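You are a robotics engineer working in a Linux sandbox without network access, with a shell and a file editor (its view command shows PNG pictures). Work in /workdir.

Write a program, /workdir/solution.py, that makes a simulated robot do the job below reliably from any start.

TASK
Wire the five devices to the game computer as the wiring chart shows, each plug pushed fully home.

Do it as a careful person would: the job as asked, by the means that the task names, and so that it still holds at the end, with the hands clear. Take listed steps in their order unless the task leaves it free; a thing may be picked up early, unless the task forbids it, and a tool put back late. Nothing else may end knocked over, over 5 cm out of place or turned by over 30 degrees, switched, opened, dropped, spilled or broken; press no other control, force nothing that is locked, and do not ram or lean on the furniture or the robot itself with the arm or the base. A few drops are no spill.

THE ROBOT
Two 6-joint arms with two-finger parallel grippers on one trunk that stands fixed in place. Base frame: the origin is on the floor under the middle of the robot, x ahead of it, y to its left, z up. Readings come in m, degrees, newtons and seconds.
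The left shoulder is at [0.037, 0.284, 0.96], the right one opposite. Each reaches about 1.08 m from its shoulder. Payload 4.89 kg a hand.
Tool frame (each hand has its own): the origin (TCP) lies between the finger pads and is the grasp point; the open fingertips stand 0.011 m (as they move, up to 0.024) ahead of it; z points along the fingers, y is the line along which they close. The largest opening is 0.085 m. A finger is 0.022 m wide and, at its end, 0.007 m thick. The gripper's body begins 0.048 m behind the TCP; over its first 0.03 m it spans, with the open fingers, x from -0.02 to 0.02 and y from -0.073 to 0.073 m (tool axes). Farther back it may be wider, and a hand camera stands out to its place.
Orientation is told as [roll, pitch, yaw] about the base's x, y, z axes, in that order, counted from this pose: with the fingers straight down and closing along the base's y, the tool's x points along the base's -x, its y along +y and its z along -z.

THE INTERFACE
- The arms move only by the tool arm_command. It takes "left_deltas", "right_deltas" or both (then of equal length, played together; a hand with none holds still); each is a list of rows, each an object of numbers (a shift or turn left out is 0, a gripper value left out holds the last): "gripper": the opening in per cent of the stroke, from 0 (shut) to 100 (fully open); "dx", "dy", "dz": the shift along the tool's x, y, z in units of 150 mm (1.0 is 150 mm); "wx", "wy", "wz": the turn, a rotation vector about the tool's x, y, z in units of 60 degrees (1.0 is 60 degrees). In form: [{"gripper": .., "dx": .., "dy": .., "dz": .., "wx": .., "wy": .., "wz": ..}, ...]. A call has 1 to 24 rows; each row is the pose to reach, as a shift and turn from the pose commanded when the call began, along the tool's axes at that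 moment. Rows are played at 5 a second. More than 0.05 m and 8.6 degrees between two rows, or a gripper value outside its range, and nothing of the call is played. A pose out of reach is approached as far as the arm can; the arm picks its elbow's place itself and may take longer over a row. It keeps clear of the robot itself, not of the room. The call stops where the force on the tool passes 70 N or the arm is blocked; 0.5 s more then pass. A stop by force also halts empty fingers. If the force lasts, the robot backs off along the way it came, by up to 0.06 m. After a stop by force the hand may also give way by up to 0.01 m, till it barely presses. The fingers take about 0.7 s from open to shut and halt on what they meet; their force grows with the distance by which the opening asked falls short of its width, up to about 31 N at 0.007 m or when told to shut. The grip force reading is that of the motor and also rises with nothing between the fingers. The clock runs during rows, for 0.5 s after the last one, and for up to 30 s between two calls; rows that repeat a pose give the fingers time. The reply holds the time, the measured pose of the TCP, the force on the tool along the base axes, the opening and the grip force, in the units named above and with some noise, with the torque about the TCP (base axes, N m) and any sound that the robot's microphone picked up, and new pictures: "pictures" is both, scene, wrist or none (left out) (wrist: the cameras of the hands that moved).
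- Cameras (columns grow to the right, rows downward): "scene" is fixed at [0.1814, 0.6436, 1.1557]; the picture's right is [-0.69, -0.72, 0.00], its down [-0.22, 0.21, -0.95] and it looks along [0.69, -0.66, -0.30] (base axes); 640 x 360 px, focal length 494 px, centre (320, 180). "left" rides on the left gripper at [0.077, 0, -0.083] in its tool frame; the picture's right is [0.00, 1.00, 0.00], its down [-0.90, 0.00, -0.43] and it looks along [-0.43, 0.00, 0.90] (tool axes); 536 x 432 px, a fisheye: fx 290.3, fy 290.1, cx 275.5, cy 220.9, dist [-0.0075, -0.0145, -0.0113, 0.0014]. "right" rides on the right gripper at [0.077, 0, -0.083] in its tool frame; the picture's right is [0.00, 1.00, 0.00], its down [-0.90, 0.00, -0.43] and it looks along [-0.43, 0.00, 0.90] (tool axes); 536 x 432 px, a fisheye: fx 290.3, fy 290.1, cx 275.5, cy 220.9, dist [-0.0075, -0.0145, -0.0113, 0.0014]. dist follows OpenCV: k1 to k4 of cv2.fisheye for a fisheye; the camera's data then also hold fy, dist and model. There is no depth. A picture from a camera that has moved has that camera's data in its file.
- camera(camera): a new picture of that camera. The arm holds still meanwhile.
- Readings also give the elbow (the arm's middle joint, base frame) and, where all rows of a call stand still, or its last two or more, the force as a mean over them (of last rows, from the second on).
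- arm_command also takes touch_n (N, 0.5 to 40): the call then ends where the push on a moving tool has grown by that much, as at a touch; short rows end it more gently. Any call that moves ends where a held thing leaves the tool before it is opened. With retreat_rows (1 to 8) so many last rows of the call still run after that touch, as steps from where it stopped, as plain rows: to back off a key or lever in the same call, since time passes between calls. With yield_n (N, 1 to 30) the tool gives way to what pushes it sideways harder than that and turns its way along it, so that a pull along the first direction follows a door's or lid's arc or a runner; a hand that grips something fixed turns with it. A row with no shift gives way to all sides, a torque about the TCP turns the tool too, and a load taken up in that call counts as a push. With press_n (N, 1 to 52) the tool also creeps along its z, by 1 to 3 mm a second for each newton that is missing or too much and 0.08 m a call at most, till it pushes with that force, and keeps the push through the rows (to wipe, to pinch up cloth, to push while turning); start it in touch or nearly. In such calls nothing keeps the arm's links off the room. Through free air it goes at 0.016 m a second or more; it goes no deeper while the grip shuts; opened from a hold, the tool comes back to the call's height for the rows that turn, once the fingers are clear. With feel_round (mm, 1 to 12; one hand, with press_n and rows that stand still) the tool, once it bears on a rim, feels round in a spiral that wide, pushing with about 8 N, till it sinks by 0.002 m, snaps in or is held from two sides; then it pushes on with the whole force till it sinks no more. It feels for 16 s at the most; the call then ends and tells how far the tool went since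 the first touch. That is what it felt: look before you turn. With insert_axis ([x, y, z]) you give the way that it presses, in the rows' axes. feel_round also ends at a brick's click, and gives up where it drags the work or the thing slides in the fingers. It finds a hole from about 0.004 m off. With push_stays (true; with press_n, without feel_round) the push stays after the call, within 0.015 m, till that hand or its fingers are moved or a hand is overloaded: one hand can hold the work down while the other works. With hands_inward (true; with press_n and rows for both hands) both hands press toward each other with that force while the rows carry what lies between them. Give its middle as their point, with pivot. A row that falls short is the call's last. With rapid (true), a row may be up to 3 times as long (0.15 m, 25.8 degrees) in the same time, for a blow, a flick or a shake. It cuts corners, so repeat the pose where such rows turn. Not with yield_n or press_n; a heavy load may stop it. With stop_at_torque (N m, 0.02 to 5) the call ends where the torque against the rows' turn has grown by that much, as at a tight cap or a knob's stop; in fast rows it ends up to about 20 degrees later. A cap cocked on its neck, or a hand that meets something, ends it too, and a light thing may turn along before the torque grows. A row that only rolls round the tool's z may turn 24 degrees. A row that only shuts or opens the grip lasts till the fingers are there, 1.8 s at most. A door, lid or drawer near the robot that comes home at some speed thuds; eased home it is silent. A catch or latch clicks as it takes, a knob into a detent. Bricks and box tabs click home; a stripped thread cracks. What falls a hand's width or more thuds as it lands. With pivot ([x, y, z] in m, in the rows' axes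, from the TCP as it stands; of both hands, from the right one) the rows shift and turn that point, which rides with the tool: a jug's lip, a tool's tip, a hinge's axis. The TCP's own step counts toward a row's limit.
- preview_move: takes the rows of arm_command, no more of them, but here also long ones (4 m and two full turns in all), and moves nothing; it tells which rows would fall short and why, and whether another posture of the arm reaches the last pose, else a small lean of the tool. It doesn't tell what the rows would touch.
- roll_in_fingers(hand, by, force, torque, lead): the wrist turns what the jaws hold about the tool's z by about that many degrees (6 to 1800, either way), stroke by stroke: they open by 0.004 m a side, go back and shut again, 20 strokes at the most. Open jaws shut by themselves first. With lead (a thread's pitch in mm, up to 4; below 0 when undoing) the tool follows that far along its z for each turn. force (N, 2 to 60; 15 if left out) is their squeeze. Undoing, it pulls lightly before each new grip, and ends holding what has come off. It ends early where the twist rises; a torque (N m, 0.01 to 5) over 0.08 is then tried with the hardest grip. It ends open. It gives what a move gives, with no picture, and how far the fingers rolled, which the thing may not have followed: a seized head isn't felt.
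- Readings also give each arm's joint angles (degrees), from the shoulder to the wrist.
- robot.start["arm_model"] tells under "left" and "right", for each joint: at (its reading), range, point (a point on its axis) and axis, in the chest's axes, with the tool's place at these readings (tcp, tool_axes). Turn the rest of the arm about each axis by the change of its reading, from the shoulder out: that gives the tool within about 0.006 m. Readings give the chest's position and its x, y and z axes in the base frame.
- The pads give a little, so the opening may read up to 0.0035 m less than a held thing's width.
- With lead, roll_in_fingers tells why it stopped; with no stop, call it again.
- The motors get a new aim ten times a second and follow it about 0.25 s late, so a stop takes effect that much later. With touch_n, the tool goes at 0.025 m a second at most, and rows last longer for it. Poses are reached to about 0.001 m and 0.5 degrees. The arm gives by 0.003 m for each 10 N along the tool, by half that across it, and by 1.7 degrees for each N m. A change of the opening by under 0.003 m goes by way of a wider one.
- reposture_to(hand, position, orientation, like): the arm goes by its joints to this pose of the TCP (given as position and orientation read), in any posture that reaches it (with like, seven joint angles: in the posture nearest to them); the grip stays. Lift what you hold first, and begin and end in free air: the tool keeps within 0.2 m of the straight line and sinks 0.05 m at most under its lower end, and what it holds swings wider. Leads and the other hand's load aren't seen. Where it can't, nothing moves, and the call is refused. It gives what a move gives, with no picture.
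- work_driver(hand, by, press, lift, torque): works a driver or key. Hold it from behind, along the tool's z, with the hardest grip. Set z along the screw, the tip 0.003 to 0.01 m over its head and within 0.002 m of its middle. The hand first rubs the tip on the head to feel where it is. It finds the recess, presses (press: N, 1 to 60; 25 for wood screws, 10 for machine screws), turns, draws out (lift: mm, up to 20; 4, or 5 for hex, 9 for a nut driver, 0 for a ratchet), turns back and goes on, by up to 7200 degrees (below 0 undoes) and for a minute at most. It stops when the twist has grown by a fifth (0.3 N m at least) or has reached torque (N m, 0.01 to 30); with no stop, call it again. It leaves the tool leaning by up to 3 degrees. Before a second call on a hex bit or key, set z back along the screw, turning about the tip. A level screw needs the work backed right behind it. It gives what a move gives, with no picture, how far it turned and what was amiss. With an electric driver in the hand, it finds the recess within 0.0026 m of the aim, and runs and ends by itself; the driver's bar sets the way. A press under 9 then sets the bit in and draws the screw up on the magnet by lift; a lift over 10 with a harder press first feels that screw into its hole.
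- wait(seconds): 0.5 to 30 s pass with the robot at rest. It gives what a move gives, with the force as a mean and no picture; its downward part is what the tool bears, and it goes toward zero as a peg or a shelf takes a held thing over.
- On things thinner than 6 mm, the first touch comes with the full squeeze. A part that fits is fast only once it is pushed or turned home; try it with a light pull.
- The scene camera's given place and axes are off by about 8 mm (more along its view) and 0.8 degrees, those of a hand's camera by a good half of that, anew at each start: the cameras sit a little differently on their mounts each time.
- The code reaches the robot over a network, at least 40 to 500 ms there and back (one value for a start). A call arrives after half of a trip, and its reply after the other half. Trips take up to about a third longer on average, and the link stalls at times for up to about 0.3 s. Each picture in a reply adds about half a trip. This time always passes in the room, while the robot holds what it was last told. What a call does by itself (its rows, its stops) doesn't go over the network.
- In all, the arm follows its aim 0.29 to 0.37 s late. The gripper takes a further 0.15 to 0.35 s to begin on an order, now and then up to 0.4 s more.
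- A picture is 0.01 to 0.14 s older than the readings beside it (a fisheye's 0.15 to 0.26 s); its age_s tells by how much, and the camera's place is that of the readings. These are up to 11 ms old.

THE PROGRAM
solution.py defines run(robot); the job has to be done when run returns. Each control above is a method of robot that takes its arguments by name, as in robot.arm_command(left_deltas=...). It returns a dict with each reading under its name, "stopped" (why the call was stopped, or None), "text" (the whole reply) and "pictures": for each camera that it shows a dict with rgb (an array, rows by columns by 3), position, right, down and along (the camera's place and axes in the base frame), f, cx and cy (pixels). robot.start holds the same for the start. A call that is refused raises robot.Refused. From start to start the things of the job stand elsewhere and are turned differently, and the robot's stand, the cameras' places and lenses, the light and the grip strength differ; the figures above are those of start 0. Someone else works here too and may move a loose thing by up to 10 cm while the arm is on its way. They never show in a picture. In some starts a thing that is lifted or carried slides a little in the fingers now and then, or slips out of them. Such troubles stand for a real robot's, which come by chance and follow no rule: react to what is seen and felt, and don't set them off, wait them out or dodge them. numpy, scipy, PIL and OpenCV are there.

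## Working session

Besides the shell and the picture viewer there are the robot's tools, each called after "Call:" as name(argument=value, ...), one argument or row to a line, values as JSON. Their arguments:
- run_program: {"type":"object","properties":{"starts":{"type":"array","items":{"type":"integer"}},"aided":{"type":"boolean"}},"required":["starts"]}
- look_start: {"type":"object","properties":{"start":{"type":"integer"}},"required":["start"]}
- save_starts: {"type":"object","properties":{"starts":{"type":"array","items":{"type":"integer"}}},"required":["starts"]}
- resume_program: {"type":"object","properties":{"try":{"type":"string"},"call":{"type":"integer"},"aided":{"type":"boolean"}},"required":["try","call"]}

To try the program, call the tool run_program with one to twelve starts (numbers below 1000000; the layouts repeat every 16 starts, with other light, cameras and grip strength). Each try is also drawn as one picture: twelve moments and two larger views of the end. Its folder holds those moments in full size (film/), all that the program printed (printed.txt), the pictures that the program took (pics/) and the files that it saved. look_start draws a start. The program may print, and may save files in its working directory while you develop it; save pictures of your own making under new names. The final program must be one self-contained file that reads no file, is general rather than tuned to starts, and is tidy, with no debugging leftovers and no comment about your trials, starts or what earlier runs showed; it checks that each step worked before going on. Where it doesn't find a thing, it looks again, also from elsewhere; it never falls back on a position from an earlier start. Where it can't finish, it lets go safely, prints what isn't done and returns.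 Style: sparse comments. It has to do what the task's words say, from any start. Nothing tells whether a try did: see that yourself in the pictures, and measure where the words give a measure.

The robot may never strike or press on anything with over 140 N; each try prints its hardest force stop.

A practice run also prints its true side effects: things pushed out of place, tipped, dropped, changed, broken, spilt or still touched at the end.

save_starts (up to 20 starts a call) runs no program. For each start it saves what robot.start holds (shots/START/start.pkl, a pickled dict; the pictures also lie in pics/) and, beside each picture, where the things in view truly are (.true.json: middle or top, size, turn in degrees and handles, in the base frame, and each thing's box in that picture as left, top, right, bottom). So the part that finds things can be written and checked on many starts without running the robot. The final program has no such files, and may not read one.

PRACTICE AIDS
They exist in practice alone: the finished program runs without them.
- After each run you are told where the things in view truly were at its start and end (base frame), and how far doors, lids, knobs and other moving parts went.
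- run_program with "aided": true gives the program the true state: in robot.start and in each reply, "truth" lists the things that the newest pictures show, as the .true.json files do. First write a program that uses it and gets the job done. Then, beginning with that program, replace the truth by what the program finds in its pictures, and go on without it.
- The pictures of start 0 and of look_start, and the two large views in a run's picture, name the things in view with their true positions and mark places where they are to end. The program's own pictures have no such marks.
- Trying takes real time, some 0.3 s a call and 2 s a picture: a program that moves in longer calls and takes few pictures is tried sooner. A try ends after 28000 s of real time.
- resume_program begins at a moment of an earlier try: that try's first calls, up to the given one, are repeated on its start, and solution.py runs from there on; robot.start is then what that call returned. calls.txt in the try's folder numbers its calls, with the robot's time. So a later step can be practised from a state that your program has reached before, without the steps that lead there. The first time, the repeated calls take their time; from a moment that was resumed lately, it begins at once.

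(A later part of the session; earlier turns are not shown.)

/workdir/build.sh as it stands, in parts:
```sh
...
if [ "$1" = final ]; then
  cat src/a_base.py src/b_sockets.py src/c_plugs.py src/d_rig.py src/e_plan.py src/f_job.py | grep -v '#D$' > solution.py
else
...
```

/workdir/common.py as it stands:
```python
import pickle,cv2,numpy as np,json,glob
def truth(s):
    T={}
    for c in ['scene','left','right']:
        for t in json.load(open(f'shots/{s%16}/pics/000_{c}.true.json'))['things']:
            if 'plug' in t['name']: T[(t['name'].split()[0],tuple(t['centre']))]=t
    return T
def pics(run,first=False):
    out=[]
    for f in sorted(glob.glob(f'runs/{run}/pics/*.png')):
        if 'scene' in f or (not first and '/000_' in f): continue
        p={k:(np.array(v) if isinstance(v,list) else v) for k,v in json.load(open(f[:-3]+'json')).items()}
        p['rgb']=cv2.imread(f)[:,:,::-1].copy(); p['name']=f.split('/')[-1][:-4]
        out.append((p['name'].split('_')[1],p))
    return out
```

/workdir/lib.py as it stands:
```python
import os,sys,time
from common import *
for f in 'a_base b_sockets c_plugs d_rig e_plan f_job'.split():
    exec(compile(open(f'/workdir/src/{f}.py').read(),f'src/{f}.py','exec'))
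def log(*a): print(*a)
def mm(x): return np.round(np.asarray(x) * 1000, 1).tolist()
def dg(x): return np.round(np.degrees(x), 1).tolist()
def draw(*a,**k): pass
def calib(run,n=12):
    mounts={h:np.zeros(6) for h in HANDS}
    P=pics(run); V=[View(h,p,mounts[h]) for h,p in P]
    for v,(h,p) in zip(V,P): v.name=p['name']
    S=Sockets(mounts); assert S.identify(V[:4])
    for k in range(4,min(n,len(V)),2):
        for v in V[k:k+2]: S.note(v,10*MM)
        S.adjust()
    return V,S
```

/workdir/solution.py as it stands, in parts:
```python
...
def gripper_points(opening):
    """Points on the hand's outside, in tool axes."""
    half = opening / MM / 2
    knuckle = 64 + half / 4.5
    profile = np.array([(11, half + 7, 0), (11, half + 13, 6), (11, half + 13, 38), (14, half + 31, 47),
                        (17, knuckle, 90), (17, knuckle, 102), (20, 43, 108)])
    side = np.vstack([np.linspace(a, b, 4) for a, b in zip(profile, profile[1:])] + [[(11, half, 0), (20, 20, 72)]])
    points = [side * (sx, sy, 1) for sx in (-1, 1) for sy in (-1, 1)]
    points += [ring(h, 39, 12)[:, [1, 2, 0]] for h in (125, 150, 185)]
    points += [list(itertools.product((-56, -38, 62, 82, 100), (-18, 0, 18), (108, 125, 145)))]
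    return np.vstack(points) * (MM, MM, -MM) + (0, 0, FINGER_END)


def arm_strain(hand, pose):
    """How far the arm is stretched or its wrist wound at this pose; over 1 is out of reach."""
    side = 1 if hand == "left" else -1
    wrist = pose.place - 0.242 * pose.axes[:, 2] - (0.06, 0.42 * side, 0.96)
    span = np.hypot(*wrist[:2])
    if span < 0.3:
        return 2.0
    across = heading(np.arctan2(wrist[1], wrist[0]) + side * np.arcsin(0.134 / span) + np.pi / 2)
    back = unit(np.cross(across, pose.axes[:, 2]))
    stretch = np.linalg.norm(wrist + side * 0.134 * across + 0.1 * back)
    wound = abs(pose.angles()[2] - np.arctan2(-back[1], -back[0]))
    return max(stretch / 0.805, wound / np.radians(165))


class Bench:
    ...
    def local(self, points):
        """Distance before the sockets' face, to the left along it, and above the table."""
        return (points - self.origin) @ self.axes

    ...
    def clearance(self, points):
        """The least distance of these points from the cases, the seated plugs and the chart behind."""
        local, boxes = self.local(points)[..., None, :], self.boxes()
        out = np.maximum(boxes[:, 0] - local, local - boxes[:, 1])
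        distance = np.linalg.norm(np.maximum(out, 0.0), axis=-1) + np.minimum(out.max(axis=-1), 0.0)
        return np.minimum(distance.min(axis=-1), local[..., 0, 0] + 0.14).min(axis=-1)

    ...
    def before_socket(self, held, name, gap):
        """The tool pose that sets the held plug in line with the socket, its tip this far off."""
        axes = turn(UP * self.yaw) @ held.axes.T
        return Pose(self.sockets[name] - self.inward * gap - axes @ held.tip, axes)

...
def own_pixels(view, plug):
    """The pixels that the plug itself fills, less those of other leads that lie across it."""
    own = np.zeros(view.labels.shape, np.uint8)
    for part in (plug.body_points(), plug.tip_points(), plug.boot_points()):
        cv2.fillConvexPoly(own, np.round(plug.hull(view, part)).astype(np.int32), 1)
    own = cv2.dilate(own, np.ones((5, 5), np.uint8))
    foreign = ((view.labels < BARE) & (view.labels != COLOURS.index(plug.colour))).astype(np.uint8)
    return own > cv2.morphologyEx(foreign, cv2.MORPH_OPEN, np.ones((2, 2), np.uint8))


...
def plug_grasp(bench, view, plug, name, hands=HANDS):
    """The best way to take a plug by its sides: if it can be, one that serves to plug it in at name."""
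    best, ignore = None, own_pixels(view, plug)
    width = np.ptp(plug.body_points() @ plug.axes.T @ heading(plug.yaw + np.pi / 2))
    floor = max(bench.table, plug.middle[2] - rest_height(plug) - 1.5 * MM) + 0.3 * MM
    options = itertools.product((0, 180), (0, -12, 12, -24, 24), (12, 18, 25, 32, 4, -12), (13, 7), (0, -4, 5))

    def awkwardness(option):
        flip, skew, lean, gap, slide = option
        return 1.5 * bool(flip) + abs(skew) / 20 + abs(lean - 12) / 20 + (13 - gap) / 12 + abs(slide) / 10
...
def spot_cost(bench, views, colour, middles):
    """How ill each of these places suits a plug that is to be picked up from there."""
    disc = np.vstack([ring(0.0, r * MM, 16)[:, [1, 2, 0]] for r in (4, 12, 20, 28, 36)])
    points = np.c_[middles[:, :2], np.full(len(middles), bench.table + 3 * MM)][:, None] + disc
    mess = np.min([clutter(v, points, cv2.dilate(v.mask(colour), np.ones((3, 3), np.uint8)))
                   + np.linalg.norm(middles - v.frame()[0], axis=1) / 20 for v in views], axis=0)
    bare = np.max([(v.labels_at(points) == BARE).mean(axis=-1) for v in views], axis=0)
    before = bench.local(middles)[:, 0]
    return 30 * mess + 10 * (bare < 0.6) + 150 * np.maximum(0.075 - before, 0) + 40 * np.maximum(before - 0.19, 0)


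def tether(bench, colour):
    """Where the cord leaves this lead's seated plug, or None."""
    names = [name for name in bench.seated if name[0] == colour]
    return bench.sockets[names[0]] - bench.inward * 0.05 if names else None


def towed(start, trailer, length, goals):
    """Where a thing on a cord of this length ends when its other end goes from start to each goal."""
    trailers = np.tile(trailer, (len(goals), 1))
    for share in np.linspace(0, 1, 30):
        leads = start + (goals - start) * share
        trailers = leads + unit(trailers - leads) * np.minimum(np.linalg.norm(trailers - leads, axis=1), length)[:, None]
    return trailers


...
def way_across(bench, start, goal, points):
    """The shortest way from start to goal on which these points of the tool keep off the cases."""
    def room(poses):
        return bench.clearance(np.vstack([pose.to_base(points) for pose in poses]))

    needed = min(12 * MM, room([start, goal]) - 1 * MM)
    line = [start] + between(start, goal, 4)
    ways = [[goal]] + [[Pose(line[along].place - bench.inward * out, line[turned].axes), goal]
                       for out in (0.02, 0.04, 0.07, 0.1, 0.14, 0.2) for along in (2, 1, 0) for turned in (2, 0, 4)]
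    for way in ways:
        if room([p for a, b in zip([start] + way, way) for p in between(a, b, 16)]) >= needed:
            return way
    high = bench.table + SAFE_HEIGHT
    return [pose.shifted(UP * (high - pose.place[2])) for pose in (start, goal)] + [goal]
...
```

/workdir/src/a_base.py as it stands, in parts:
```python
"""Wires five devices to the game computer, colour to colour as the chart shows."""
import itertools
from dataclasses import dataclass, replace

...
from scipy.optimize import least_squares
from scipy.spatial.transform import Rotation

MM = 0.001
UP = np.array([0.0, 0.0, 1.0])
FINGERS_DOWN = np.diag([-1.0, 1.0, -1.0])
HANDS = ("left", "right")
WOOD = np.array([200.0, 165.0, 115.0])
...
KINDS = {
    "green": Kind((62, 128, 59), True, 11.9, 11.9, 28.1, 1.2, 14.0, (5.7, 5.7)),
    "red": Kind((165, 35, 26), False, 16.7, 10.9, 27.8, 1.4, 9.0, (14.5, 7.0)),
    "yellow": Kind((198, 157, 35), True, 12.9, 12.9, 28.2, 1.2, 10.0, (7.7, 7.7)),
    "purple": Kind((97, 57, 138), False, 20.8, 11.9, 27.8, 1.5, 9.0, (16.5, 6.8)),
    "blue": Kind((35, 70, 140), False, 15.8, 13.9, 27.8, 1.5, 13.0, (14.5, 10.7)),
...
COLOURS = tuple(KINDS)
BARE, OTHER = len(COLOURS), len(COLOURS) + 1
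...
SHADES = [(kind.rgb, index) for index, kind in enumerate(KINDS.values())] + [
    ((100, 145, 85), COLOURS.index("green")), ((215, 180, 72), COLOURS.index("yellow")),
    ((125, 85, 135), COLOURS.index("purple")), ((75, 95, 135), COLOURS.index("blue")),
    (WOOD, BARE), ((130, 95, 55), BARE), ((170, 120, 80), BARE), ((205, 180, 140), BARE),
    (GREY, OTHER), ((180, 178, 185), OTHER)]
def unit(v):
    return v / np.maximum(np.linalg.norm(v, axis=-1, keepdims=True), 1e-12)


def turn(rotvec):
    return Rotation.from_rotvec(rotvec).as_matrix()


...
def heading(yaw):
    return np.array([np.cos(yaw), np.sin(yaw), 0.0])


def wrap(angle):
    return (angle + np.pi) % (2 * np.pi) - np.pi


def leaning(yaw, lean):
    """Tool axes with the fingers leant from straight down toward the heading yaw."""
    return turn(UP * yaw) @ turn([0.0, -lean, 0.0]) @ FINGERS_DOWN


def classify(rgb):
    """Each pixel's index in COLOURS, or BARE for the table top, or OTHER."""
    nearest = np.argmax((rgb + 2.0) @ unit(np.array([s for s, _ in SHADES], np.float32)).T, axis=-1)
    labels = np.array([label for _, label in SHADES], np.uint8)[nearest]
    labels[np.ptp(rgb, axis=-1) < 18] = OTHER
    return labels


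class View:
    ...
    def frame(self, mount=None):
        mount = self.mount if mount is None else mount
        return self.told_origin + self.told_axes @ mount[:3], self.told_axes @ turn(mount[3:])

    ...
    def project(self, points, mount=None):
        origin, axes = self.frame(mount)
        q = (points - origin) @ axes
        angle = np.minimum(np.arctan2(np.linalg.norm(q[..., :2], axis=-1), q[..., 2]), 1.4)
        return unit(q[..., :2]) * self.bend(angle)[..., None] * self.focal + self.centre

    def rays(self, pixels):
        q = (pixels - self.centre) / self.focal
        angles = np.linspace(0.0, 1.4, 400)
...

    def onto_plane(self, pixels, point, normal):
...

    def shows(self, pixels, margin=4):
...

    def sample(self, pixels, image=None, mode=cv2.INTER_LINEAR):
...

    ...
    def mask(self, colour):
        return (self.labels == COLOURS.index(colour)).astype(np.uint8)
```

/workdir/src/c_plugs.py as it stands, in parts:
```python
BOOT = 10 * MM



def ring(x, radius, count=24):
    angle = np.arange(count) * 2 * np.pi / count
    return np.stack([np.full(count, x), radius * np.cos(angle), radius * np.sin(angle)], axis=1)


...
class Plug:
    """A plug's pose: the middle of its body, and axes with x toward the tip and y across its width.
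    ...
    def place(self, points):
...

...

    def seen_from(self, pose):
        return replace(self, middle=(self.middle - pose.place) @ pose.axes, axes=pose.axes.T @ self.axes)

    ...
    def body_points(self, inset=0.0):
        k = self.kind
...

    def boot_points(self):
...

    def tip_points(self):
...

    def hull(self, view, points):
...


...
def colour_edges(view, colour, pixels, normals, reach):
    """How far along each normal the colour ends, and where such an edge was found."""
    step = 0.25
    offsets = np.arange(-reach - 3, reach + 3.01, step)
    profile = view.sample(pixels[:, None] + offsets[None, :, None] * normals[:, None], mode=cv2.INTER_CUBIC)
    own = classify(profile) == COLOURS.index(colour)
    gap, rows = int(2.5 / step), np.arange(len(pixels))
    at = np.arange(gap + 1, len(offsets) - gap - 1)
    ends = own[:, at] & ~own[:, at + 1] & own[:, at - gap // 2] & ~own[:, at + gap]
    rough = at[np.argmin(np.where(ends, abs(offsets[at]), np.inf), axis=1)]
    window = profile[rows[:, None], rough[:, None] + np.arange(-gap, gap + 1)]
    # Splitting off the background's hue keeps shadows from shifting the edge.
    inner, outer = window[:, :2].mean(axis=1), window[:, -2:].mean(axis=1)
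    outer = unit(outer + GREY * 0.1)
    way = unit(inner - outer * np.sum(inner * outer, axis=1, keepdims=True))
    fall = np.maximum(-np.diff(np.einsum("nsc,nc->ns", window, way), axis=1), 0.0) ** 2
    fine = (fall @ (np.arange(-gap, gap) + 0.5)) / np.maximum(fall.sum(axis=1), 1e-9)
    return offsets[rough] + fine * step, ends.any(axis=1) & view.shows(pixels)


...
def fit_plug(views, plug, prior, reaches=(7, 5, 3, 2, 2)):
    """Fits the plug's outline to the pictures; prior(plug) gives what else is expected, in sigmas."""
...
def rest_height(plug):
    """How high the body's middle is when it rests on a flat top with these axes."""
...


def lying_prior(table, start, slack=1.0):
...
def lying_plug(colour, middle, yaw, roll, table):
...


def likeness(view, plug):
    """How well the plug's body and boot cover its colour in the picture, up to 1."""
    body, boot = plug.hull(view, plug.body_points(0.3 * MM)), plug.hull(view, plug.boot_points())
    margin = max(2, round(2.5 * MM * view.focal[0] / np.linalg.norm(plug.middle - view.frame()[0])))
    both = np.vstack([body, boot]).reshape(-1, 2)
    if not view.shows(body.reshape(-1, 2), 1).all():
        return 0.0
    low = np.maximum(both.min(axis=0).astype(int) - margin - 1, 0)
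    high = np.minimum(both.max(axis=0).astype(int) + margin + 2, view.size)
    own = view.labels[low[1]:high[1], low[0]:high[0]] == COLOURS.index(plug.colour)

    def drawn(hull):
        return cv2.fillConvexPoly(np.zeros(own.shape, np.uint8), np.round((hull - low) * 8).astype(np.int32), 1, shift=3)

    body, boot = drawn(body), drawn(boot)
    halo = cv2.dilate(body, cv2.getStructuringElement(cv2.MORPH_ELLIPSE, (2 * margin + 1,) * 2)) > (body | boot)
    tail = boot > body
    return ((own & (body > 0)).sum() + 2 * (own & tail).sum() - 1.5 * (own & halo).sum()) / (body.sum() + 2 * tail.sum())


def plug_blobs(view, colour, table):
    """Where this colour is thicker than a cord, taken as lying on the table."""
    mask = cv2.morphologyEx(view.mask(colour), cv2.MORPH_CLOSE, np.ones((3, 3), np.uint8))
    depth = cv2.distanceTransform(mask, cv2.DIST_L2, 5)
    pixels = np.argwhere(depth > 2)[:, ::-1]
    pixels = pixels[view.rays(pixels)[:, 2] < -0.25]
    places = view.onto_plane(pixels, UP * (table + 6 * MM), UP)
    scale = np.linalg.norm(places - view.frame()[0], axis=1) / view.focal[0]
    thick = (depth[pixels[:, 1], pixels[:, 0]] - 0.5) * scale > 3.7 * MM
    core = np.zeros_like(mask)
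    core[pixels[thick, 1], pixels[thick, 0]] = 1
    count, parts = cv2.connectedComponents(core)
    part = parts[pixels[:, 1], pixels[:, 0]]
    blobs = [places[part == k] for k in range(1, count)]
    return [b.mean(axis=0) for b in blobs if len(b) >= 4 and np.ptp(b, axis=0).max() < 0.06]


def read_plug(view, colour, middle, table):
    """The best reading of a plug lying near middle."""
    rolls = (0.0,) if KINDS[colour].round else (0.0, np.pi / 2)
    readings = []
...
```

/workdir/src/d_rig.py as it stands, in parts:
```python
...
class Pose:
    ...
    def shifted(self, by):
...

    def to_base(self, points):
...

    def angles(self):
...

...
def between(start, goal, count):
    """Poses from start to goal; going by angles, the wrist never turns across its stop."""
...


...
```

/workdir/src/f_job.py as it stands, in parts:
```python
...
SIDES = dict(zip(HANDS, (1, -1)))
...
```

View /workdir/v/a.png

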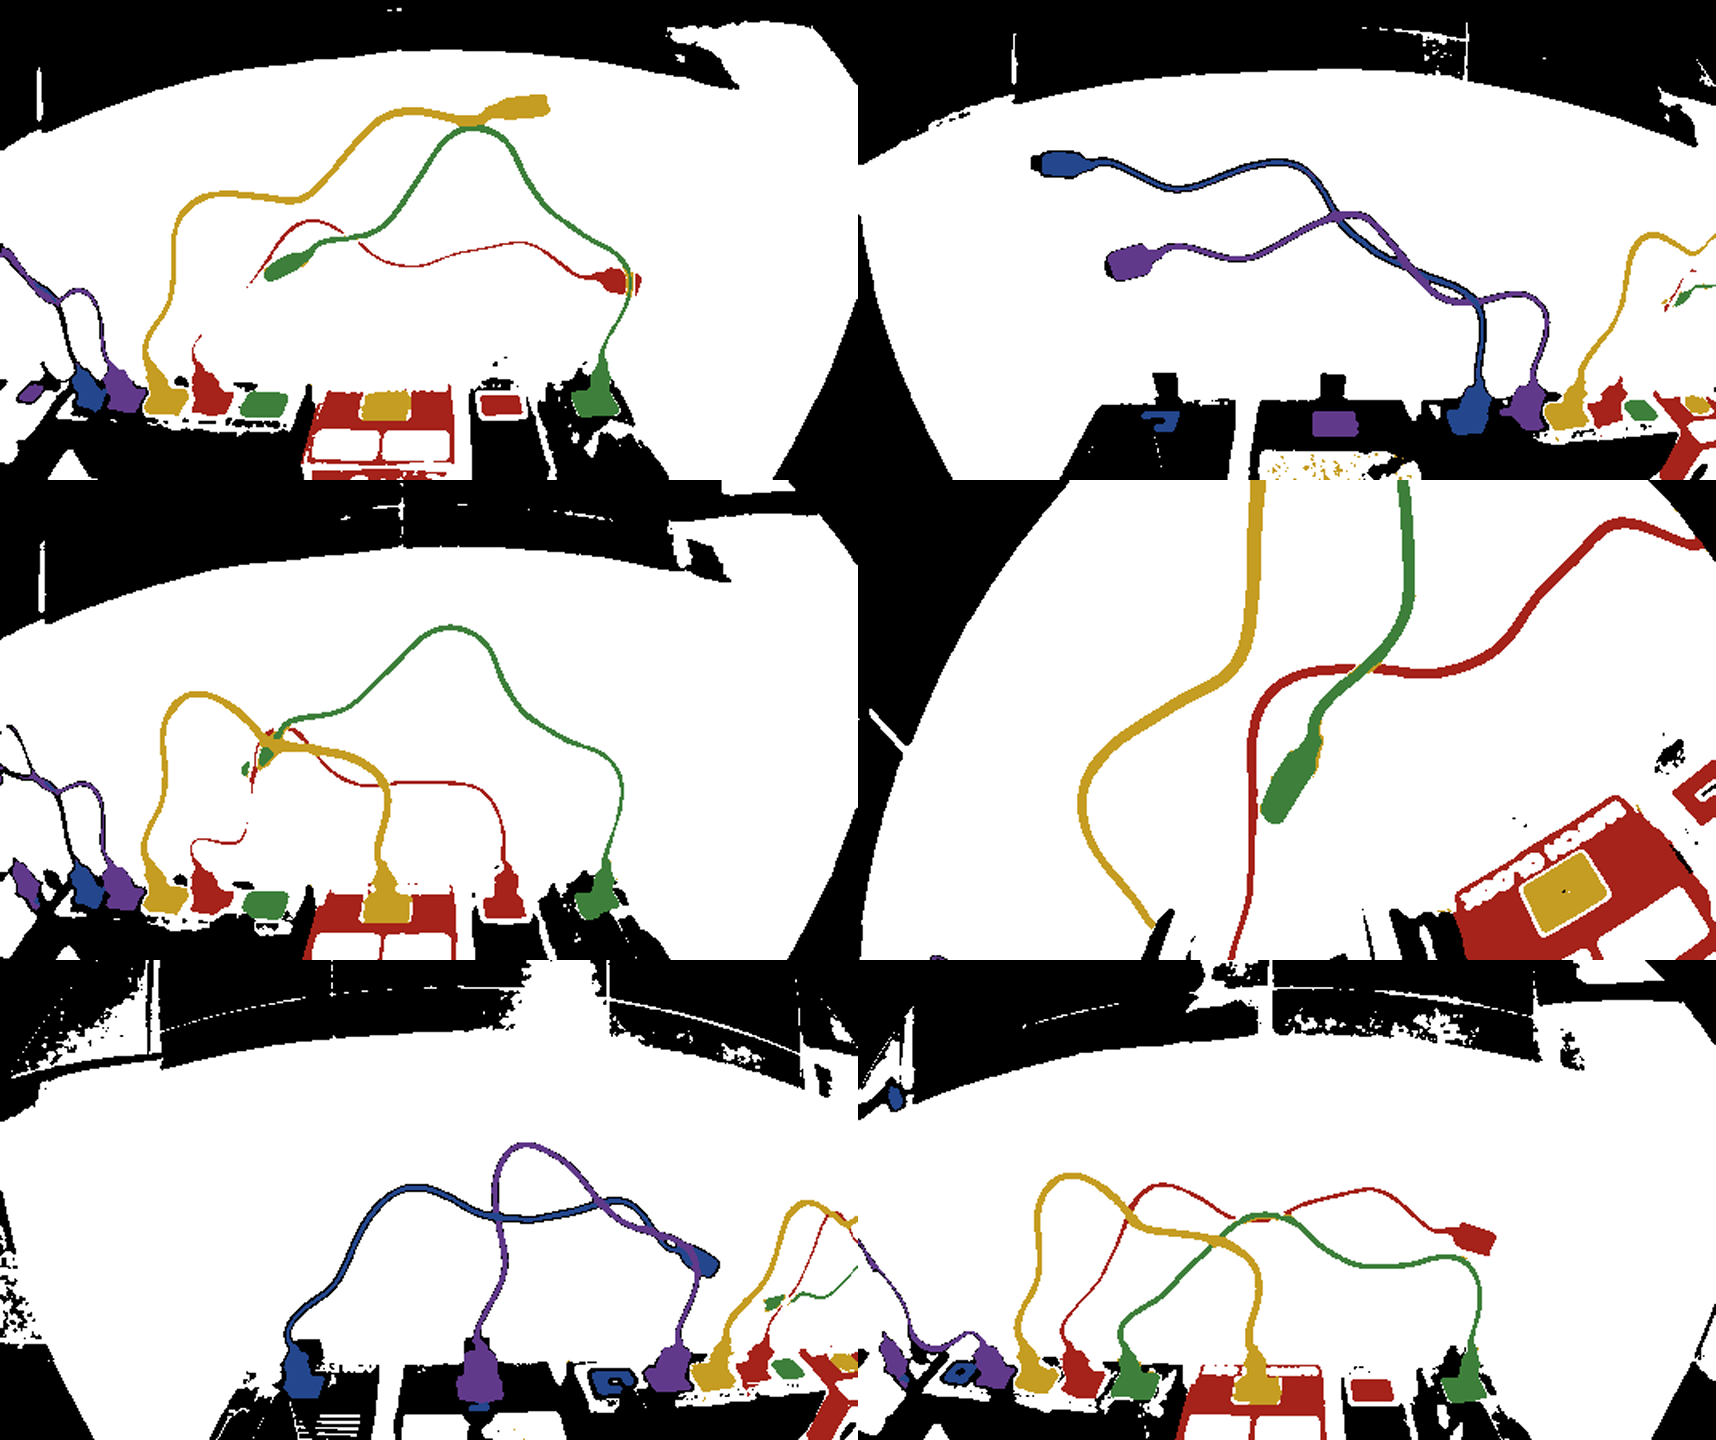

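```bash
cd /workdir && python3 - <<'E'
s=open('src/a_base.py').read()
s=s.replace('''    ((100, 145, 85), COLOURS.index("green")), ((215, 180, 72), COLOURS.index("yellow")),
    ((125, 85, 135), COLOURS.index("purple")), ((75, 95, 135), COLOURS.index("blue")),
''','''    ((100, 145, 85), COLOURS.index("green")), ((178, 80, 57), COLOURS.index("red")),
    ((210, 172, 55), COLOURS.index("yellow")), ((125, 85, 135), COLOURS.index("purple")),
    ((75, 95, 135), COLOURS.index("blue")),
''')
s=s.replace("def classify(rgb):","def classify(rgb, palest=18):").replace("axis=-1) < 18] = OTHER","axis=-1) < palest] = OTHER")
s=s.replace("import itertools\n","import functools\nimport itertools\n")
s=s.replace("from scipy.spatial.transform","from scipy.sparse.csgraph import dijkstra\nfrom scipy.spatial import cKDTree\nfrom scipy.spatial.transform")
s=s.replace('''        return (self.labels == COLOURS.index(colour)).astype(np.uint8)
''','''        return (self.labels == COLOURS.index(colour)).astype(np.uint8)

    def foreign(self, colour):
        """The pixels of the other leads' colours."""
        mask = ((self.labels < BARE) & (self.labels != COLOURS.index(colour))).astype(np.uint8)
        return cv2.morphologyEx(mask, cv2.MORPH_OPEN, np.ones((2, 2), np.uint8))
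''')
open('src/a_base.py','w').write(s)

s=open('src/c_plugs.py').read()
s=s.replace("BOOT = 10 * MM\n\n\n\n","\n\nBOOT = 10 * MM\n\n\n").replace("own = classify(profile) ==","own = classify(profile, 10) ==")
a=s.index('def likeness(view, plug):')
s=s[:a]+'''def likeness(view, plug):
    """How well the picture bears out this plug, up to 1, and how surely its cord is at the rear."""
    half = plug.kind.body / 2 * MM
    lead_out = np.vstack([ring(-half, 3.6 * MM, 8), ring(-half - 1.8 * BOOT, 2 * MM, 8)])
    hulls = [plug.hull(view, part) for part in (plug.body_points(0.3 * MM), lead_out, -lead_out)]
    if not view.shows(hulls[0].reshape(-1, 2), 1).all():
        return 0.0, 0.0
    margin = max(2, round(2.5 * MM * view.focal[0] / np.linalg.norm(plug.middle - view.frame()[0])))
    corners = np.vstack(hulls).reshape(-1, 2)
    low = np.maximum(corners.min(axis=0).astype(int) - margin - 1, 0)
    high = np.minimum(corners.max(axis=0).astype(int) + margin + 2, view.size)
    labels = view.labels[low[1]:high[1], low[0]:high[0]]
    own = labels == COLOURS.index(plug.colour)
    unhidden = own | (labels >= BARE)
    body, tail, nose = (cv2.fillConvexPoly(np.zeros(own.shape, np.uint8), np.round((hull - low) * 8).astype(np.int32),
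                                           1, shift=3) for hull in hulls)
    halo = cv2.dilate(body, cv2.getStructuringElement(cv2.MORPH_ELLIPSE, (2 * margin + 1,) * 2)) > (body | tail)

    def share(part):
        return (own & part).sum() / max((unhidden & part).sum(), 0.7 * part.sum(), 1)

    corded = share(tail > body) - share(nose > body)
    return 0.8 * share(body > 0) + 0.25 * corded - 1.2 * (own & halo).sum() / body.sum(), corded


def plug_blobs(view, colour, table):
    """Where this colour is thicker than a cord, taken as lying on the table."""
    mask = cv2.morphologyEx(view.mask(colour), cv2.MORPH_CLOSE, np.ones((3, 3), np.uint8))
    span = int(4 * MM * view.focal[0] / (view.frame()[0][2] - table)) * 2 + 1
    bridged = cv2.morphologyEx(mask, cv2.MORPH_CLOSE, cv2.getStructuringElement(cv2.MORPH_ELLIPSE, (span, span)))
    mask |= bridged & cv2.dilate(view.foreign(colour), np.ones((3, 3), np.uint8))
    depth = cv2.distanceTransform(mask, cv2.DIST_L2, 5)
    pixels = np.argwhere(depth > 2)[:, ::-1]
    pixels = pixels[view.rays(pixels)[:, 2] < -0.25]
    places = view.onto_plane(pixels, UP * (table + 6 * MM), UP)
    scale = np.linalg.norm(places - view.frame()[0], axis=1) / view.focal[0]
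    thick = (depth[pixels[:, 1], pixels[:, 0]] - 0.5) * scale > 3.7 * MM
    core = np.zeros_like(mask)
    core[pixels[thick, 1], pixels[thick, 0]] = 1
    count, parts = cv2.connectedComponents(core)
    part = parts[pixels[:, 1], pixels[:, 0]]
    blobs = [places[part == k] for k in range(1, count)]
    return [b.mean(axis=0) for b in blobs if len(b) >= 4 and np.ptp(b, axis=0).max() < 0.06]


def read_plug(view, colour, middle, table):
    """The best reading of a plug lying near middle, flat or on its side."""
    readings = []
    for roll in (0.0,) if KINDS[colour].round else (0.0, np.pi / 2):
        guesses = [lying_plug(colour, middle + heading(yaw) * 1.5 * MM, yaw, roll, table)
                   for yaw in np.radians(np.arange(0, 360, 15))]
        guess = max(guesses, key=lambda guess: likeness(view, guess)[0])
        for guess in (guess, guess.reversed()):
            plug = fit_plug([view], guess, lying_prior(table, guess), (6, 4, 2))
            plug.score = 0.75 * likeness(view, plug)[0] + 0.25 * plug.score - (0.1 if roll else 0.0)
            readings.append(plug)
        if max(plug.score for plug in readings) > 0.8:
            break
    return max(readings, key=lambda plug: plug.score)
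'''
s=s.replace('''    def seen_from(self, pose):''','''    def reversed(self):
        return replace(self, axes=self.axes * (-1, -1, 1))

    def rolled(self):
        return replace(self, axes=self.axes @ turn([np.pi / 2, 0.0, 0.0]))

    def seen_from(self, pose):''')
open('src/c_plugs.py','w').write(s)
E
cat > src/e_plan.py <<'E'


SOCKET_HEIGHT = 36.5 * MM
FINGER_END = 24 * MM
FINGER_HALF = 11 * MM
FINGERTIP = np.array([0.0, 0.0, FINGER_END])
CORD_LENGTH = 0.35
CORD_RADIUS = 2 * MM
SAFE_HEIGHT = 0.19
# Width and height in mm of the case round each socket.
CASES = {("green", "device"): (70, 116), ("red", "device"): (50, 118), ("yellow", "device"): (100, 102),
         ("purple", "device"): (116, 136), ("blue", "device"): (118, 106), ("yellow", "computer"): (250, 76)}


@functools.lru_cache(maxsize=None)
def gripper_outline(opening_mm):
    half = opening_mm / 2
    knuckle = 64 + half / 4.5
    profile = np.array([(11, half + 7, 0), (11, half + 13, 6), (11, half + 13, 38), (14, half + 31, 47),
                        (17, knuckle, 90), (17, knuckle, 102), (20, 43, 108)])
    side = np.vstack([np.linspace(a, b, 4)[:3] for a, b in zip(profile, profile[1:])] + [[(11, half, 0), (20, 20, 72)]])
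    points = [side * (sx, sy, 1) for sx in (-1, 1) for sy in (-1, 1)]
    points += [ring(h, 39, 12)[:, [1, 2, 0]] for h in (125, 150, 185)]
    points += [list(itertools.product((-56, -38, 62, 82, 100), (-18, 0, 18), (108, 125, 145)))]
    return np.vstack(points) * (MM, MM, -MM) + FINGERTIP


def gripper_points(opening):
    """Points on the hand's outside, in tool axes."""
    return gripper_outline(round(opening / MM))


def arm_strain(hand, pose):
    """How far the arm is stretched or its wrist wound at this pose; over 1 is out of reach."""
    side = SIDES[hand]
    wrist = pose.place - 0.242 * pose.axes[:, 2] - (0.06, 0.42 * side, 0.96)
    span = np.hypot(*wrist[:2])
    if span < 0.3:
        return 2.0
    across = heading(np.arctan2(wrist[1], wrist[0]) + side * np.arcsin(0.134 / span) + np.pi / 2)
    back = unit(np.cross(across, pose.axes[:, 2]))
    stretch = np.linalg.norm(wrist + side * 0.134 * across + 0.1 * back)
    wound = abs(np.arctan2(-pose.axes[1, 0], -pose.axes[0, 0]) - np.arctan2(-back[1], -back[0]))
    return max(stretch / 0.805, wound / np.radians(165))


class Bench:
    """The table and the row of cases, as the sockets place them, and the plugs seated so far."""

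    def __init__(self, sockets):
        self.sockets = sockets.places
        self.yaw = sockets.yaw
        self.inward = heading(self.yaw)
        self.axes = np.array([-self.inward, heading(self.yaw + np.pi / 2), UP]).T
        self.table = np.mean([p[2] for p in self.sockets.values()]) - SOCKET_HEIGHT
        self.origin = np.r_[self.sockets["yellow", "computer"][:2], self.table]
        self.left = {name: self.local(place)[1] for name, place in self.sockets.items()}
        self.cases = [((-0.2, self.left[name] - width * MM / 2, -0.1), (0.0, self.left[name] + width * MM / 2, height * MM))
                      for name, (width, height) in CASES.items()]
        self.seated = set()

    def local(self, points):
        """Distance before the sockets' face, to the left along it, and above the table."""
        return (points - self.origin) @ self.axes

    def spot(self, before, left, above):
        return self.origin + self.axes @ (before, left, above)

    def clearance(self, points):
        """The least distance of these points from the cases, the seated plugs and the chart behind."""
        halves = {name: KINDS[name[0]].width * MM / 2 for name in self.seated}
        boxes = np.array(self.cases + [((0.0, self.left[name] - half, -0.1), (0.042, self.left[name] + half, 0.044))
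                                       for name, half in halves.items()])
        local = self.local(points)
        local = local[local[:, 0] < local[:, 0].min() + 0.1, None]
        out = np.maximum(boxes[:, 0] - local, local - boxes[:, 1])
        distance = np.linalg.norm(np.maximum(out, 0.0), axis=-1) + np.minimum(out.max(axis=-1), 0.0)
        return min(distance.min(), local[..., 0].min() + 0.14)

    def in_the_open(self, points, margin=0.0):
        """Which points lie before the row of cases or beside its ends."""
        before, left, _ = self.local(points).T
        ends = np.array(self.cases)[..., 1]
        return (before > margin) | ((before > -0.13) & ((left < ends.min() - margin) | (left > ends.max() + margin)))

    def home(self, name, out=0.0):
        """The plug as it sits in this socket."""
        middle = self.sockets[name] - self.inward * (KINDS[name[0]].body / 2 * MM + out)
        return Plug(name[0], middle, turn(UP * self.yaw))

    def before_socket(self, held, name, gap, pitch=0.0):
        """The tool pose that sets the held plug in line with the socket, its tip this far off."""
        axes = turn(UP * self.yaw) @ turn([0.0, pitch, 0.0]) @ held.axes.T
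        return Pose(self.sockets[name] - self.inward * gap - axes @ held.tip, axes)

    def can_insert(self, hand, held, name):
        if held.axes[0, 0] > -0.5 or held.axes[1, 1] < 0.9:
            return False
        # The wrist gives toward the case as it pushes.
        pose = self.before_socket(held, name, -held.kind.tip * MM, np.radians(5))
        clear = self.clearance(pose.to_base(gripper_points(held.kind.width * MM + 10 * MM)))
        return clear > 2 * MM and arm_strain(hand, pose) < 1.0

    def open_sockets(self, colour):
        return sorted((name for name in self.sockets if name[0] == colour and name not in self.seated), key=self.left.get)

    def tether(self, colour):
        """Where the cord leaves this lead's seated plug, or None."""
        names = [name for name in self.seated if name[0] == colour]
        return self.sockets[names[0]] - self.inward * 0.05 if names else None

    def loose_plugs(self, view, colour):
        homes = [view.onto_plane(view.project(self.home(name).middle), self.spot(0, 0, 6 * MM), UP)
                 for name in self.seated if name[0] == colour]
        plugs = [read_plug(view, colour, blob, self.table) for blob in plug_blobs(view, colour, self.table)
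                 if np.linalg.norm(blob - view.frame()[0]) < 0.5 and self.in_the_open(blob)
                 and all(np.linalg.norm(blob - home) > 0.018 for home in homes)]
        return [plug for plug in plugs if plug.score > 0.5]

    def standing_out(self, view, name):
        """How far the plug in this socket is from fully home, or None if the socket is empty."""
        kind, own = KINDS[name[0]], view.mask(name[0]) > 0
        rear = self.home(name, kind.body / 2 * MM).body_points()
        pixels = np.argwhere(np.ones(own.shape, bool))[:, ::-1]
        return None

    def lead_points(self, view, mask):
        """The mask's pixels as points on the table, thinned to one for each 5 mm."""
        pixels = np.argwhere(mask)[:, ::-1]
        pixels = pixels[view.rays(pixels)[:, 2] < -0.5]
        points = view.onto_plane(pixels, self.spot(0, 0, CORD_RADIUS), UP)
        points = points[self.in_the_open(points, 8 * MM)]
        _, cell, count = np.unique(np.round(points[:, :2] / (5 * MM)) @ (1e4, 1), return_inverse=True, return_counts=True)
        sums = np.stack([np.bincount(cell, column, len(count)) for column in points.T], axis=1)
        return (sums / count[:, None])[count > 1]


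def along_cord(points, start):
    """How far each point of a cord is from start along the cord, across short hidden stretches."""
    nodes = np.vstack([start, points])[:, :2]
    gaps = np.linalg.norm(nodes[:, None] - nodes, axis=-1) + 1e-6
    return dijkstra(np.where(gaps < 0.06, gaps * np.maximum(gaps / 0.02, 1.0), 0.0), indices=0)[1:]


def cord_end(bench, views, colour, other_end):
    """A stand-in for a plug that is hidden or off the table: where its cord is last seen, and the view."""
    points, view = max(((bench.lead_points(view, view.mask(colour)), view) for view in views), key=lambda p: len(p[0]))
    if len(points) < 15:
        return None
    start = np.median(points, axis=0) if other_end is None else other_end
    way = np.nan_to_num(along_cord(points, points[np.argmin(np.linalg.norm(points - start, axis=1))]), posinf=0.0)
    end, near_end = points[np.argmax(way)], points[np.argmin(abs(way - way.max() + 0.03))]
    return lying_plug(colour, end, np.arctan2(*(end - near_end)[1::-1]), 0.0, bench.table), view


def own_pixels(view, plug):
    """The pixels that the plug itself fills, less those of other leads that lie across it."""
    own = np.zeros(view.labels.shape, np.uint8)
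    for part in (plug.body_points(), plug.tip_points(), plug.boot_points()):
        cv2.fillConvexPoly(own, np.round(plug.hull(view, part)).astype(np.int32), 1)
    return cv2.dilate(own, np.ones((5, 5), np.uint8)) > view.foreign(plug.colour)


def mess_image(view, ignore):
    """How much each pixel is in the way: another lead fully, something grey a little."""
    mess = np.select([view.labels == BARE, view.labels == OTHER], [0.0, 0.15], 1.0)
    return np.where(ignore, 0.0, mess).astype(np.float32)


def mess_over(view, mess, start, yaw, along, across):
    """The mean mess on a grid that lies on the table from start along the heading yaw."""
    grid = np.stack(np.meshgrid(along, across, np.array([3, 12]) * MM), axis=-1).reshape(1, -1, 3)
    pixels = view.project(start + grid @ np.array([heading(yaw), heading(yaw + np.pi / 2), UP]))
    return np.where(view.shows(pixels), view.sample(pixels, mess), 0.1).mean()


@dataclass
class Grasp:
    hand: str
    pose: Pose
    opening: float
    cost: float
    fit_to_insert: bool = False


def fingertip_pose(heel, yaw, lean):
    """The pose that puts the fingertips' rear edge over heel, and their lowest edge at its height."""
    axes = leaning(yaw, lean)
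    return Pose(heel + UP * max(0.0, -2 * FINGER_HALF * np.sin(lean)) - axes @ (FINGER_HALF, 0.0, FINGER_END), axes)


def finger_mess(view, mess, heel, yaw, opening):
    """The cost of what would come between the fingers, or under them."""
    along = np.linspace(-1, 23, 9) * MM
    beside = opening / 2 + np.array([1, 3, 5, 7, 9]) * MM
    between_pads = mess_over(view, mess, heel, yaw, along, np.linspace(-0.5, 0.5, 13) * opening)
    return 120 * max(0.0, between_pads - 0.005) + 25 * mess_over(view, mess, heel, yaw, along, np.r_[beside, -beside])


def room_cost(bench, pose, opening):
    """The cost of coming down this near the cases; infinite where the hand has no room."""
    clear = bench.clearance(pose.to_base(gripper_points(opening)))
    return max(0.0, 1 - clear / (10 * MM)) if clear > 4 * MM else np.inf


def easiest_hand(pose, hands):
    """(cost, hand) of the arm that reaches pose best; the cost is infinite if none does."""
    strain, hand = min(((max(arm_strain(h, pose), arm_strain(h, pose.shifted(UP * 0.12))), h) for h in hands),
                       default=(np.inf, None))
    return 10 * max(0.0, strain - 0.95) if strain < 1.0 else np.inf, hand


def squared(held):
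    """The plug, in tool axes, as the closing pads will centre and square it, taken as lying flat."""
    forward = unit(held.axes[:, 0] * (1, 0, 1))
    across = np.array([0.0, -np.sign(forward[0]), 0.0])
    return replace(held, middle=held.middle * (1, 0, 1), axes=np.array([forward, across, np.cross(forward, across)]).T)


def plug_grasp(bench, view, plug, name, hands=HANDS):
    """The best way to take a plug by its sides: if it can be, one that serves to plug it in at name."""
    best, mess = None, mess_image(view, own_pixels(view, plug))
    width = np.ptp(plug.body_points() @ plug.axes.T @ heading(plug.yaw + np.pi / 2))
    floor = max(bench.table, plug.middle[2] - rest_height(plug) - 1.5 * MM) + 0.3 * MM
    middle = np.r_[plug.middle[:2], floor]
    nose = 30 * mess_over(view, mess, middle, plug.yaw, np.linspace(8, 22, 6) * MM, np.linspace(-0.5, 0.5, 5) * width)

    def awkwardness(flip, skew, lean, gap, back):
        return nose + 1.5 * bool(flip) + abs(skew) / 20 + abs(lean - 13) / 20 + (13 - gap) / 12 + abs(back - 15) / 10

    options = itertools.product((0, 180), (0, -12, 12, -24, 24), (13, 19, 25, 32, 4, -12), (13, 7), (15, 19, 9))
    for cost, flip, skew, lean, gap, back in sorted((awkwardness(*option), *option) for option in options):
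        if best is not None and cost >= best.cost:
            break
        yaw, skew = wrap(plug.yaw + np.radians(flip + skew)), np.radians(abs(skew))
        heel = middle - heading(yaw) * back * MM
        pose = fingertip_pose(heel, yaw, np.radians(lean))
        opening = width / np.cos(skew) + (gap + 2 * max(back - 2, 11) * np.tan(skew)) * MM
        cost += room_cost(bench, pose, opening)
        if cost < np.inf:
            cost += finger_mess(view, mess, heel, yaw, opening)
        if cost >= (np.inf if best is None else best.cost):
            continue
        held = squared(plug.seen_from(pose))
        reach, hand = easiest_hand(pose, [h for h in hands if name is not None and bench.can_insert(h, held, name)])
        fit = reach < np.inf
        if not fit:
            reach, hand = easiest_hand(pose, hands)
            reach += 0.0 if name is None else 4.0
        if cost + reach < (np.inf if best is None else best.cost):
            best = Grasp(hand, pose, opening, cost + reach, fit)
    return best


def cord_grasp(bench, view, plug, failed, hands=HANDS):
    """The best place to take a plug's cord near it; failed lists places where that went wrong."""
    cord = bench.lead_points(view, view.mask(plug.colour))
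    if not len(cord):
        return None
    ways = along_cord(cord, cord[np.argmin(np.linalg.norm(cord - plug.middle, axis=1))])
    mess = mess_image(view, cv2.dilate(view.mask(plug.colour), np.ones((3, 3), np.uint8)) > 0)
    best, opening, last = None, 0.02, 0.03
    for way, point in zip(np.sort(ways), cord[np.argsort(ways)]):
        near = cord[np.linalg.norm(cord - point, axis=1) < 0.013]
        if not last + 0.008 < way < 0.28 or len(near) < 4:
            continue
        spread, directions = np.linalg.eigh(np.cov(near[:, :2].T))
        if spread[0] > (2.2 * MM) ** 2 or spread[1] < (4.5 * MM) ** 2:
            continue
        last, point = way, near.mean(axis=0) - UP * (CORD_RADIUS - 0.3 * MM)
        base = 12 * way + 60 * max(0.0, bench.local(point)[0] - 0.19)
        base += sum(2.0 for place in failed if np.linalg.norm((place - point)[:2]) < 0.025)
        for lean, skew, flip in itertools.product((3, 15, 28), (0, -20, 20), (0, 180)):
            yaw = wrap(np.arctan2(*directions[::-1, 1]) + np.radians(flip + skew))
            cost = base + abs(skew) / 25 + lean / 30 + abs(yaw) / 6
            heel = point - heading(yaw) * (10 if lean < 10 else 3) * MM
            if best is None or cost < best.cost:
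                pose = fingertip_pose(heel, yaw, np.radians(lean))
                reach, hand = easiest_hand(pose, hands)
                cost += reach + room_cost(bench, pose, opening) + finger_mess(view, mess, heel, yaw, opening)
                if cost < (np.inf if best is None else best.cost):
                    best = Grasp(hand, pose, opening, cost)
    return best


def cover_cost(bench, plug, name, others):
    """How badly the lead's cord would lie over the other loose plugs, once plug is in this socket."""
    before, left = bench.local(plug.middle)[0], bench.left[name]
    side = np.sign(bench.left[name[0], "device" if name[1] == "computer" else "computer"] - left)
    corners = np.array([(0.02, left), (0.075, left + 0.015 * side), (max(before, 0.09), left + 0.12 * side)])
    line = np.vstack([np.linspace(a, b, 12) for a, b in zip(corners, corners[1:])])
    gaps = [np.linalg.norm(line - bench.local(other.middle)[:2], axis=1).min() for other in others]
    return 8 * np.clip(1 - np.array(gaps) / 0.055, 0.0, 1.0).sum()


def spot_cost(bench, obstacles, middles, headings):
    """How ill each of these places suits a plug that is to be picked up from there."""
    crowding = np.clip((0.045 - obstacles.query(middles[:, :2])[0]) / 0.035, 0.0, 1.0)
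    before, facing = bench.local(middles)[:, 0], headings @ bench.inward
    needed = 0.075 - 0.035 * np.maximum(facing, 0.0)
    return (8 * crowding ** 2 + 150 * np.maximum(needed - before, 0.0) + 40 * np.maximum(before - 0.15, 0.0)
            + 3 * np.maximum(-facing, 0.0))


def towed(start, trailer, length, goals):
    """Where a thing on a cord of this length ends when its other end goes from start to each goal."""
    trailers = np.tile(trailer, (len(goals), 1))
    for share in np.linspace(0, 1, 30):
        leads = start + (goals - start) * share
        trailers = leads + unit(trailers - leads) * np.minimum(np.linalg.norm(trailers - leads, axis=1), length)[:, None]
    return trailers


def set_down(bench, views, hand, pose, held, stuck):
    """(cost, pose) of the best place to put down what is held at pose: a plug, the stuck plug's lead, or both."""
    colour, start = (held or stuck).colour, pose.to_base(FINGERTIP)
    obstacles = cKDTree(np.vstack(
        [bench.lead_points(view, view.foreign(colour)) for view in views] + [bench.origin]
        + [bench.sockets[name] - bench.inward * out for name in bench.seated for out in (0.02, 0.04, 0.06)])[:, :2])
    shifts = np.array(list(itertools.product(np.arange(-0.3, 0.121, 0.01), np.arange(-0.21, 0.211, 0.01), [0.0])))
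    goals, cord = start + shifts, CORD_LENGTH
    cost = 8 * np.linalg.norm(shifts, axis=1) + 60 * np.maximum(bench.local(goals)[:, 0] - 0.16, 0.0)
    if held is not None:
        cost += spot_cost(bench, obstacles, goals, pose.axes @ held.axes[:, 0])
    else:
        cost += obstacles.query(goals[:, :2])[0] < 0.025
    if stuck is not None:
        length = 1.04 * np.linalg.norm(stuck.middle - start)
        ends = towed(start, stuck.middle, length, goals)
        # On a short piece of cord the plug rides along more than it trails.
        ends += np.clip(1.2 - length / 0.08, 0.0, 1.0) * (stuck.middle + shifts - ends)
        cost += spot_cost(bench, obstacles, ends, unit(ends - goals))
        cost += 20 * (np.linalg.norm(ends - stuck.middle, axis=1) < 0.03)
        cord -= length + 0.02
    fixed = bench.tether(colour)
    if fixed is not None:
        cost += 100 * (np.linalg.norm(goals - fixed, axis=1) > max(0.9 * cord, np.linalg.norm(start - fixed)))
    for k in np.argsort(cost):
        goal = pose.shifted(shifts[k])
        if arm_strain(hand, goal) < 0.98 and bench.clearance(goal.to_base(gripper_points(0.035))) > 8 * MM:
            return cost[k], goal
    return np.inf, pose


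def way_across(bench, start, goal, points):
    """The shortest way from start to goal on which these points of the tool keep off the cases."""
    def room(poses):
        return min(bench.clearance(pose.to_base(points)) for pose in poses)

    needed = min(12 * MM, room([start, goal]) - 1 * MM)
    line = [start] + between(start, goal, 4)
    ways = [[goal]] + [[Pose(line[along].place - bench.inward * out, line[turned].axes), goal]
                       for out in (0.02, 0.04, 0.07, 0.1, 0.14, 0.2) for along in (2, 1, 0) for turned in (2, 0, 4)]
    for way in ways:
        if room([p for a, b in zip([start] + way, way) for p in between(a, b, 16)]) >= needed:
            return way
    high = bench.table + SAFE_HEIGHT
    return [pose.shifted(UP * (high - pose.place[2])) for pose in (start, goal)] + [goal]
E
sed -i 's/^HANDS = ("left", "right")/HANDS = ("left", "right")\nSIDES = {"left": 1, "right": -1}/' src/a_base.py
cat > t12.py <<'E'
from lib import *
V,S=calib('007_start16'); B=Bench(S)
class Blank:
    labels=np.full((432,536),BARE,np.uint8)
v=V[0]
globals()['mess_over']=lambda *a:0.0
for y in (0.07,0.19,-0.19):
  for yaw in (-90,-75,-60,-45,-30,0,-110):
    for D in np.arange(.02,.1,.004):
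        p=lying_plug('green',B.spot(D,y,0),np.radians(yaw),0,B.table)
        g=plug_grasp(B,v,p,('green','computer'))
        if g and g.fit_to_insert: print(y,yaw,'Dmin',mm(D),dg(g.pose.angles()),'%.1f'%g.cost); break
for n in B.sockets:
    r=[]
    for lean in (8,13,19,25,32):
        p=lying_plug(n[0],B.spot(.1,0,0),0,0,B.table); pose=fingertip_pose(B.spot(.115,0,.0003),0,np.radians(lean)); held=squared(p.seen_from(pose))
        q=B.before_socket(held,n,-held.kind.tip*MM,np.radians(5)); r.append(mm(B.clearance(q.to_base(gripper_points(held.kind.width*MM+.01)))))
    print(n,r,dg(q.angles()))
E
python3 t12.py
```

```text
0.07 -90 Dmin 56.0 [0.0, -19.0, -78.0] 5.3
0.07 -75 Dmin 32.0 [0.0, -32.0, -51.0] 3.5
0.07 -60 Dmin 20.0 [0.0, -32.0, -36.0] 5.4
0.07 -45 Dmin 20.0 [0.0, -32.0, -33.0] 2.2
0.07 -30 Dmin 20.0 [0.0, -25.0, -30.0] 1.7
0.07 0 Dmin 20.0 [0.0, -13.0, 0.0] 1.7
0.07 -110 Dmin 64.0 [0.0, -19.0, -86.0] 3.6
0.19 -90 Dmin 52.0 [0.0, -32.0, -66.0] 4.1
0.19 -75 Dmin 32.0 [0.0, -32.0, -51.0] 3.5
0.19 -60 Dmin 20.0 [0.0, -32.0, -36.0] 16.3
0.19 -45 Dmin 20.0 [0.0, -13.0, -21.0] 12.2
0.19 -30 Dmin 20.0 [0.0, -25.0, -30.0] 7.6
0.19 0 Dmin 20.0 [0.0, -13.0, 0.0] 7.7
0.19 -110 Dmin 72.0 [-0.0, -13.0, -86.0] 2.3
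-0.19 -90 Dmin 44.0 [0.0, -32.0, -66.0] 20.4
-0.19 -75 Dmin 28.0 [0.0, -32.0, -51.0] 20.5
-0.19 -60 Dmin 20.0 [0.0, -32.0, -36.0] 20.5
-0.19 -45 Dmin 20.0 [0.0, -32.0, -45.0] 18.8
-0.19 -30 Dmin 20.0 [0.0, -25.0, -30.0] 18.0
-0.19 0 Dmin 20.0 [0.0, -25.0, 0.0] 17.5
-0.19 -110 Dmin 72.0 [-0.0, -13.0, -86.0] 18.6
('green', 'computer') [6.6, 7.6, 8.0, 8.7, 9.8] [0.0, -27.0, -0.0]
('green', 'device') [2.2, 7.6, 8.0, 8.7, 9.8] [0.0, -27.0, -0.0]
('red', 'computer') [7.2, 7.4, 7.8, 8.5, 9.5] [0.0, -27.0, -0.0]
('red', 'device') [1.9, 7.3, 7.7, 8.4, 9.5] [0.0, -27.0, -0.0]
('yellow', 'computer') [7.5, 7.7, 8.1, 8.8, 9.9] [0.0, -27.0, -0.0]
('yellow', 'device') [5.7, 7.5, 8.0, 8.7, 9.7] [0.0, -27.0, -0.0]
('purple', 'computer') [7.3, 7.4, 7.9, 8.6, 9.6] [0.0, -27.0, -0.0]
('purple', 'device') [2.1, 7.5, 7.9, 8.6, 9.7] [0.0, -27.0, -0.0]
('blue', 'computer') [6.1, 7.5, 8.0, 8.7, 9.7] [0.0, -27.0, -0.0]
('blue', 'device') [2.2, 7.4, 7.8, 8.5, 9.5] [0.0, -27.0, -0.0]
```

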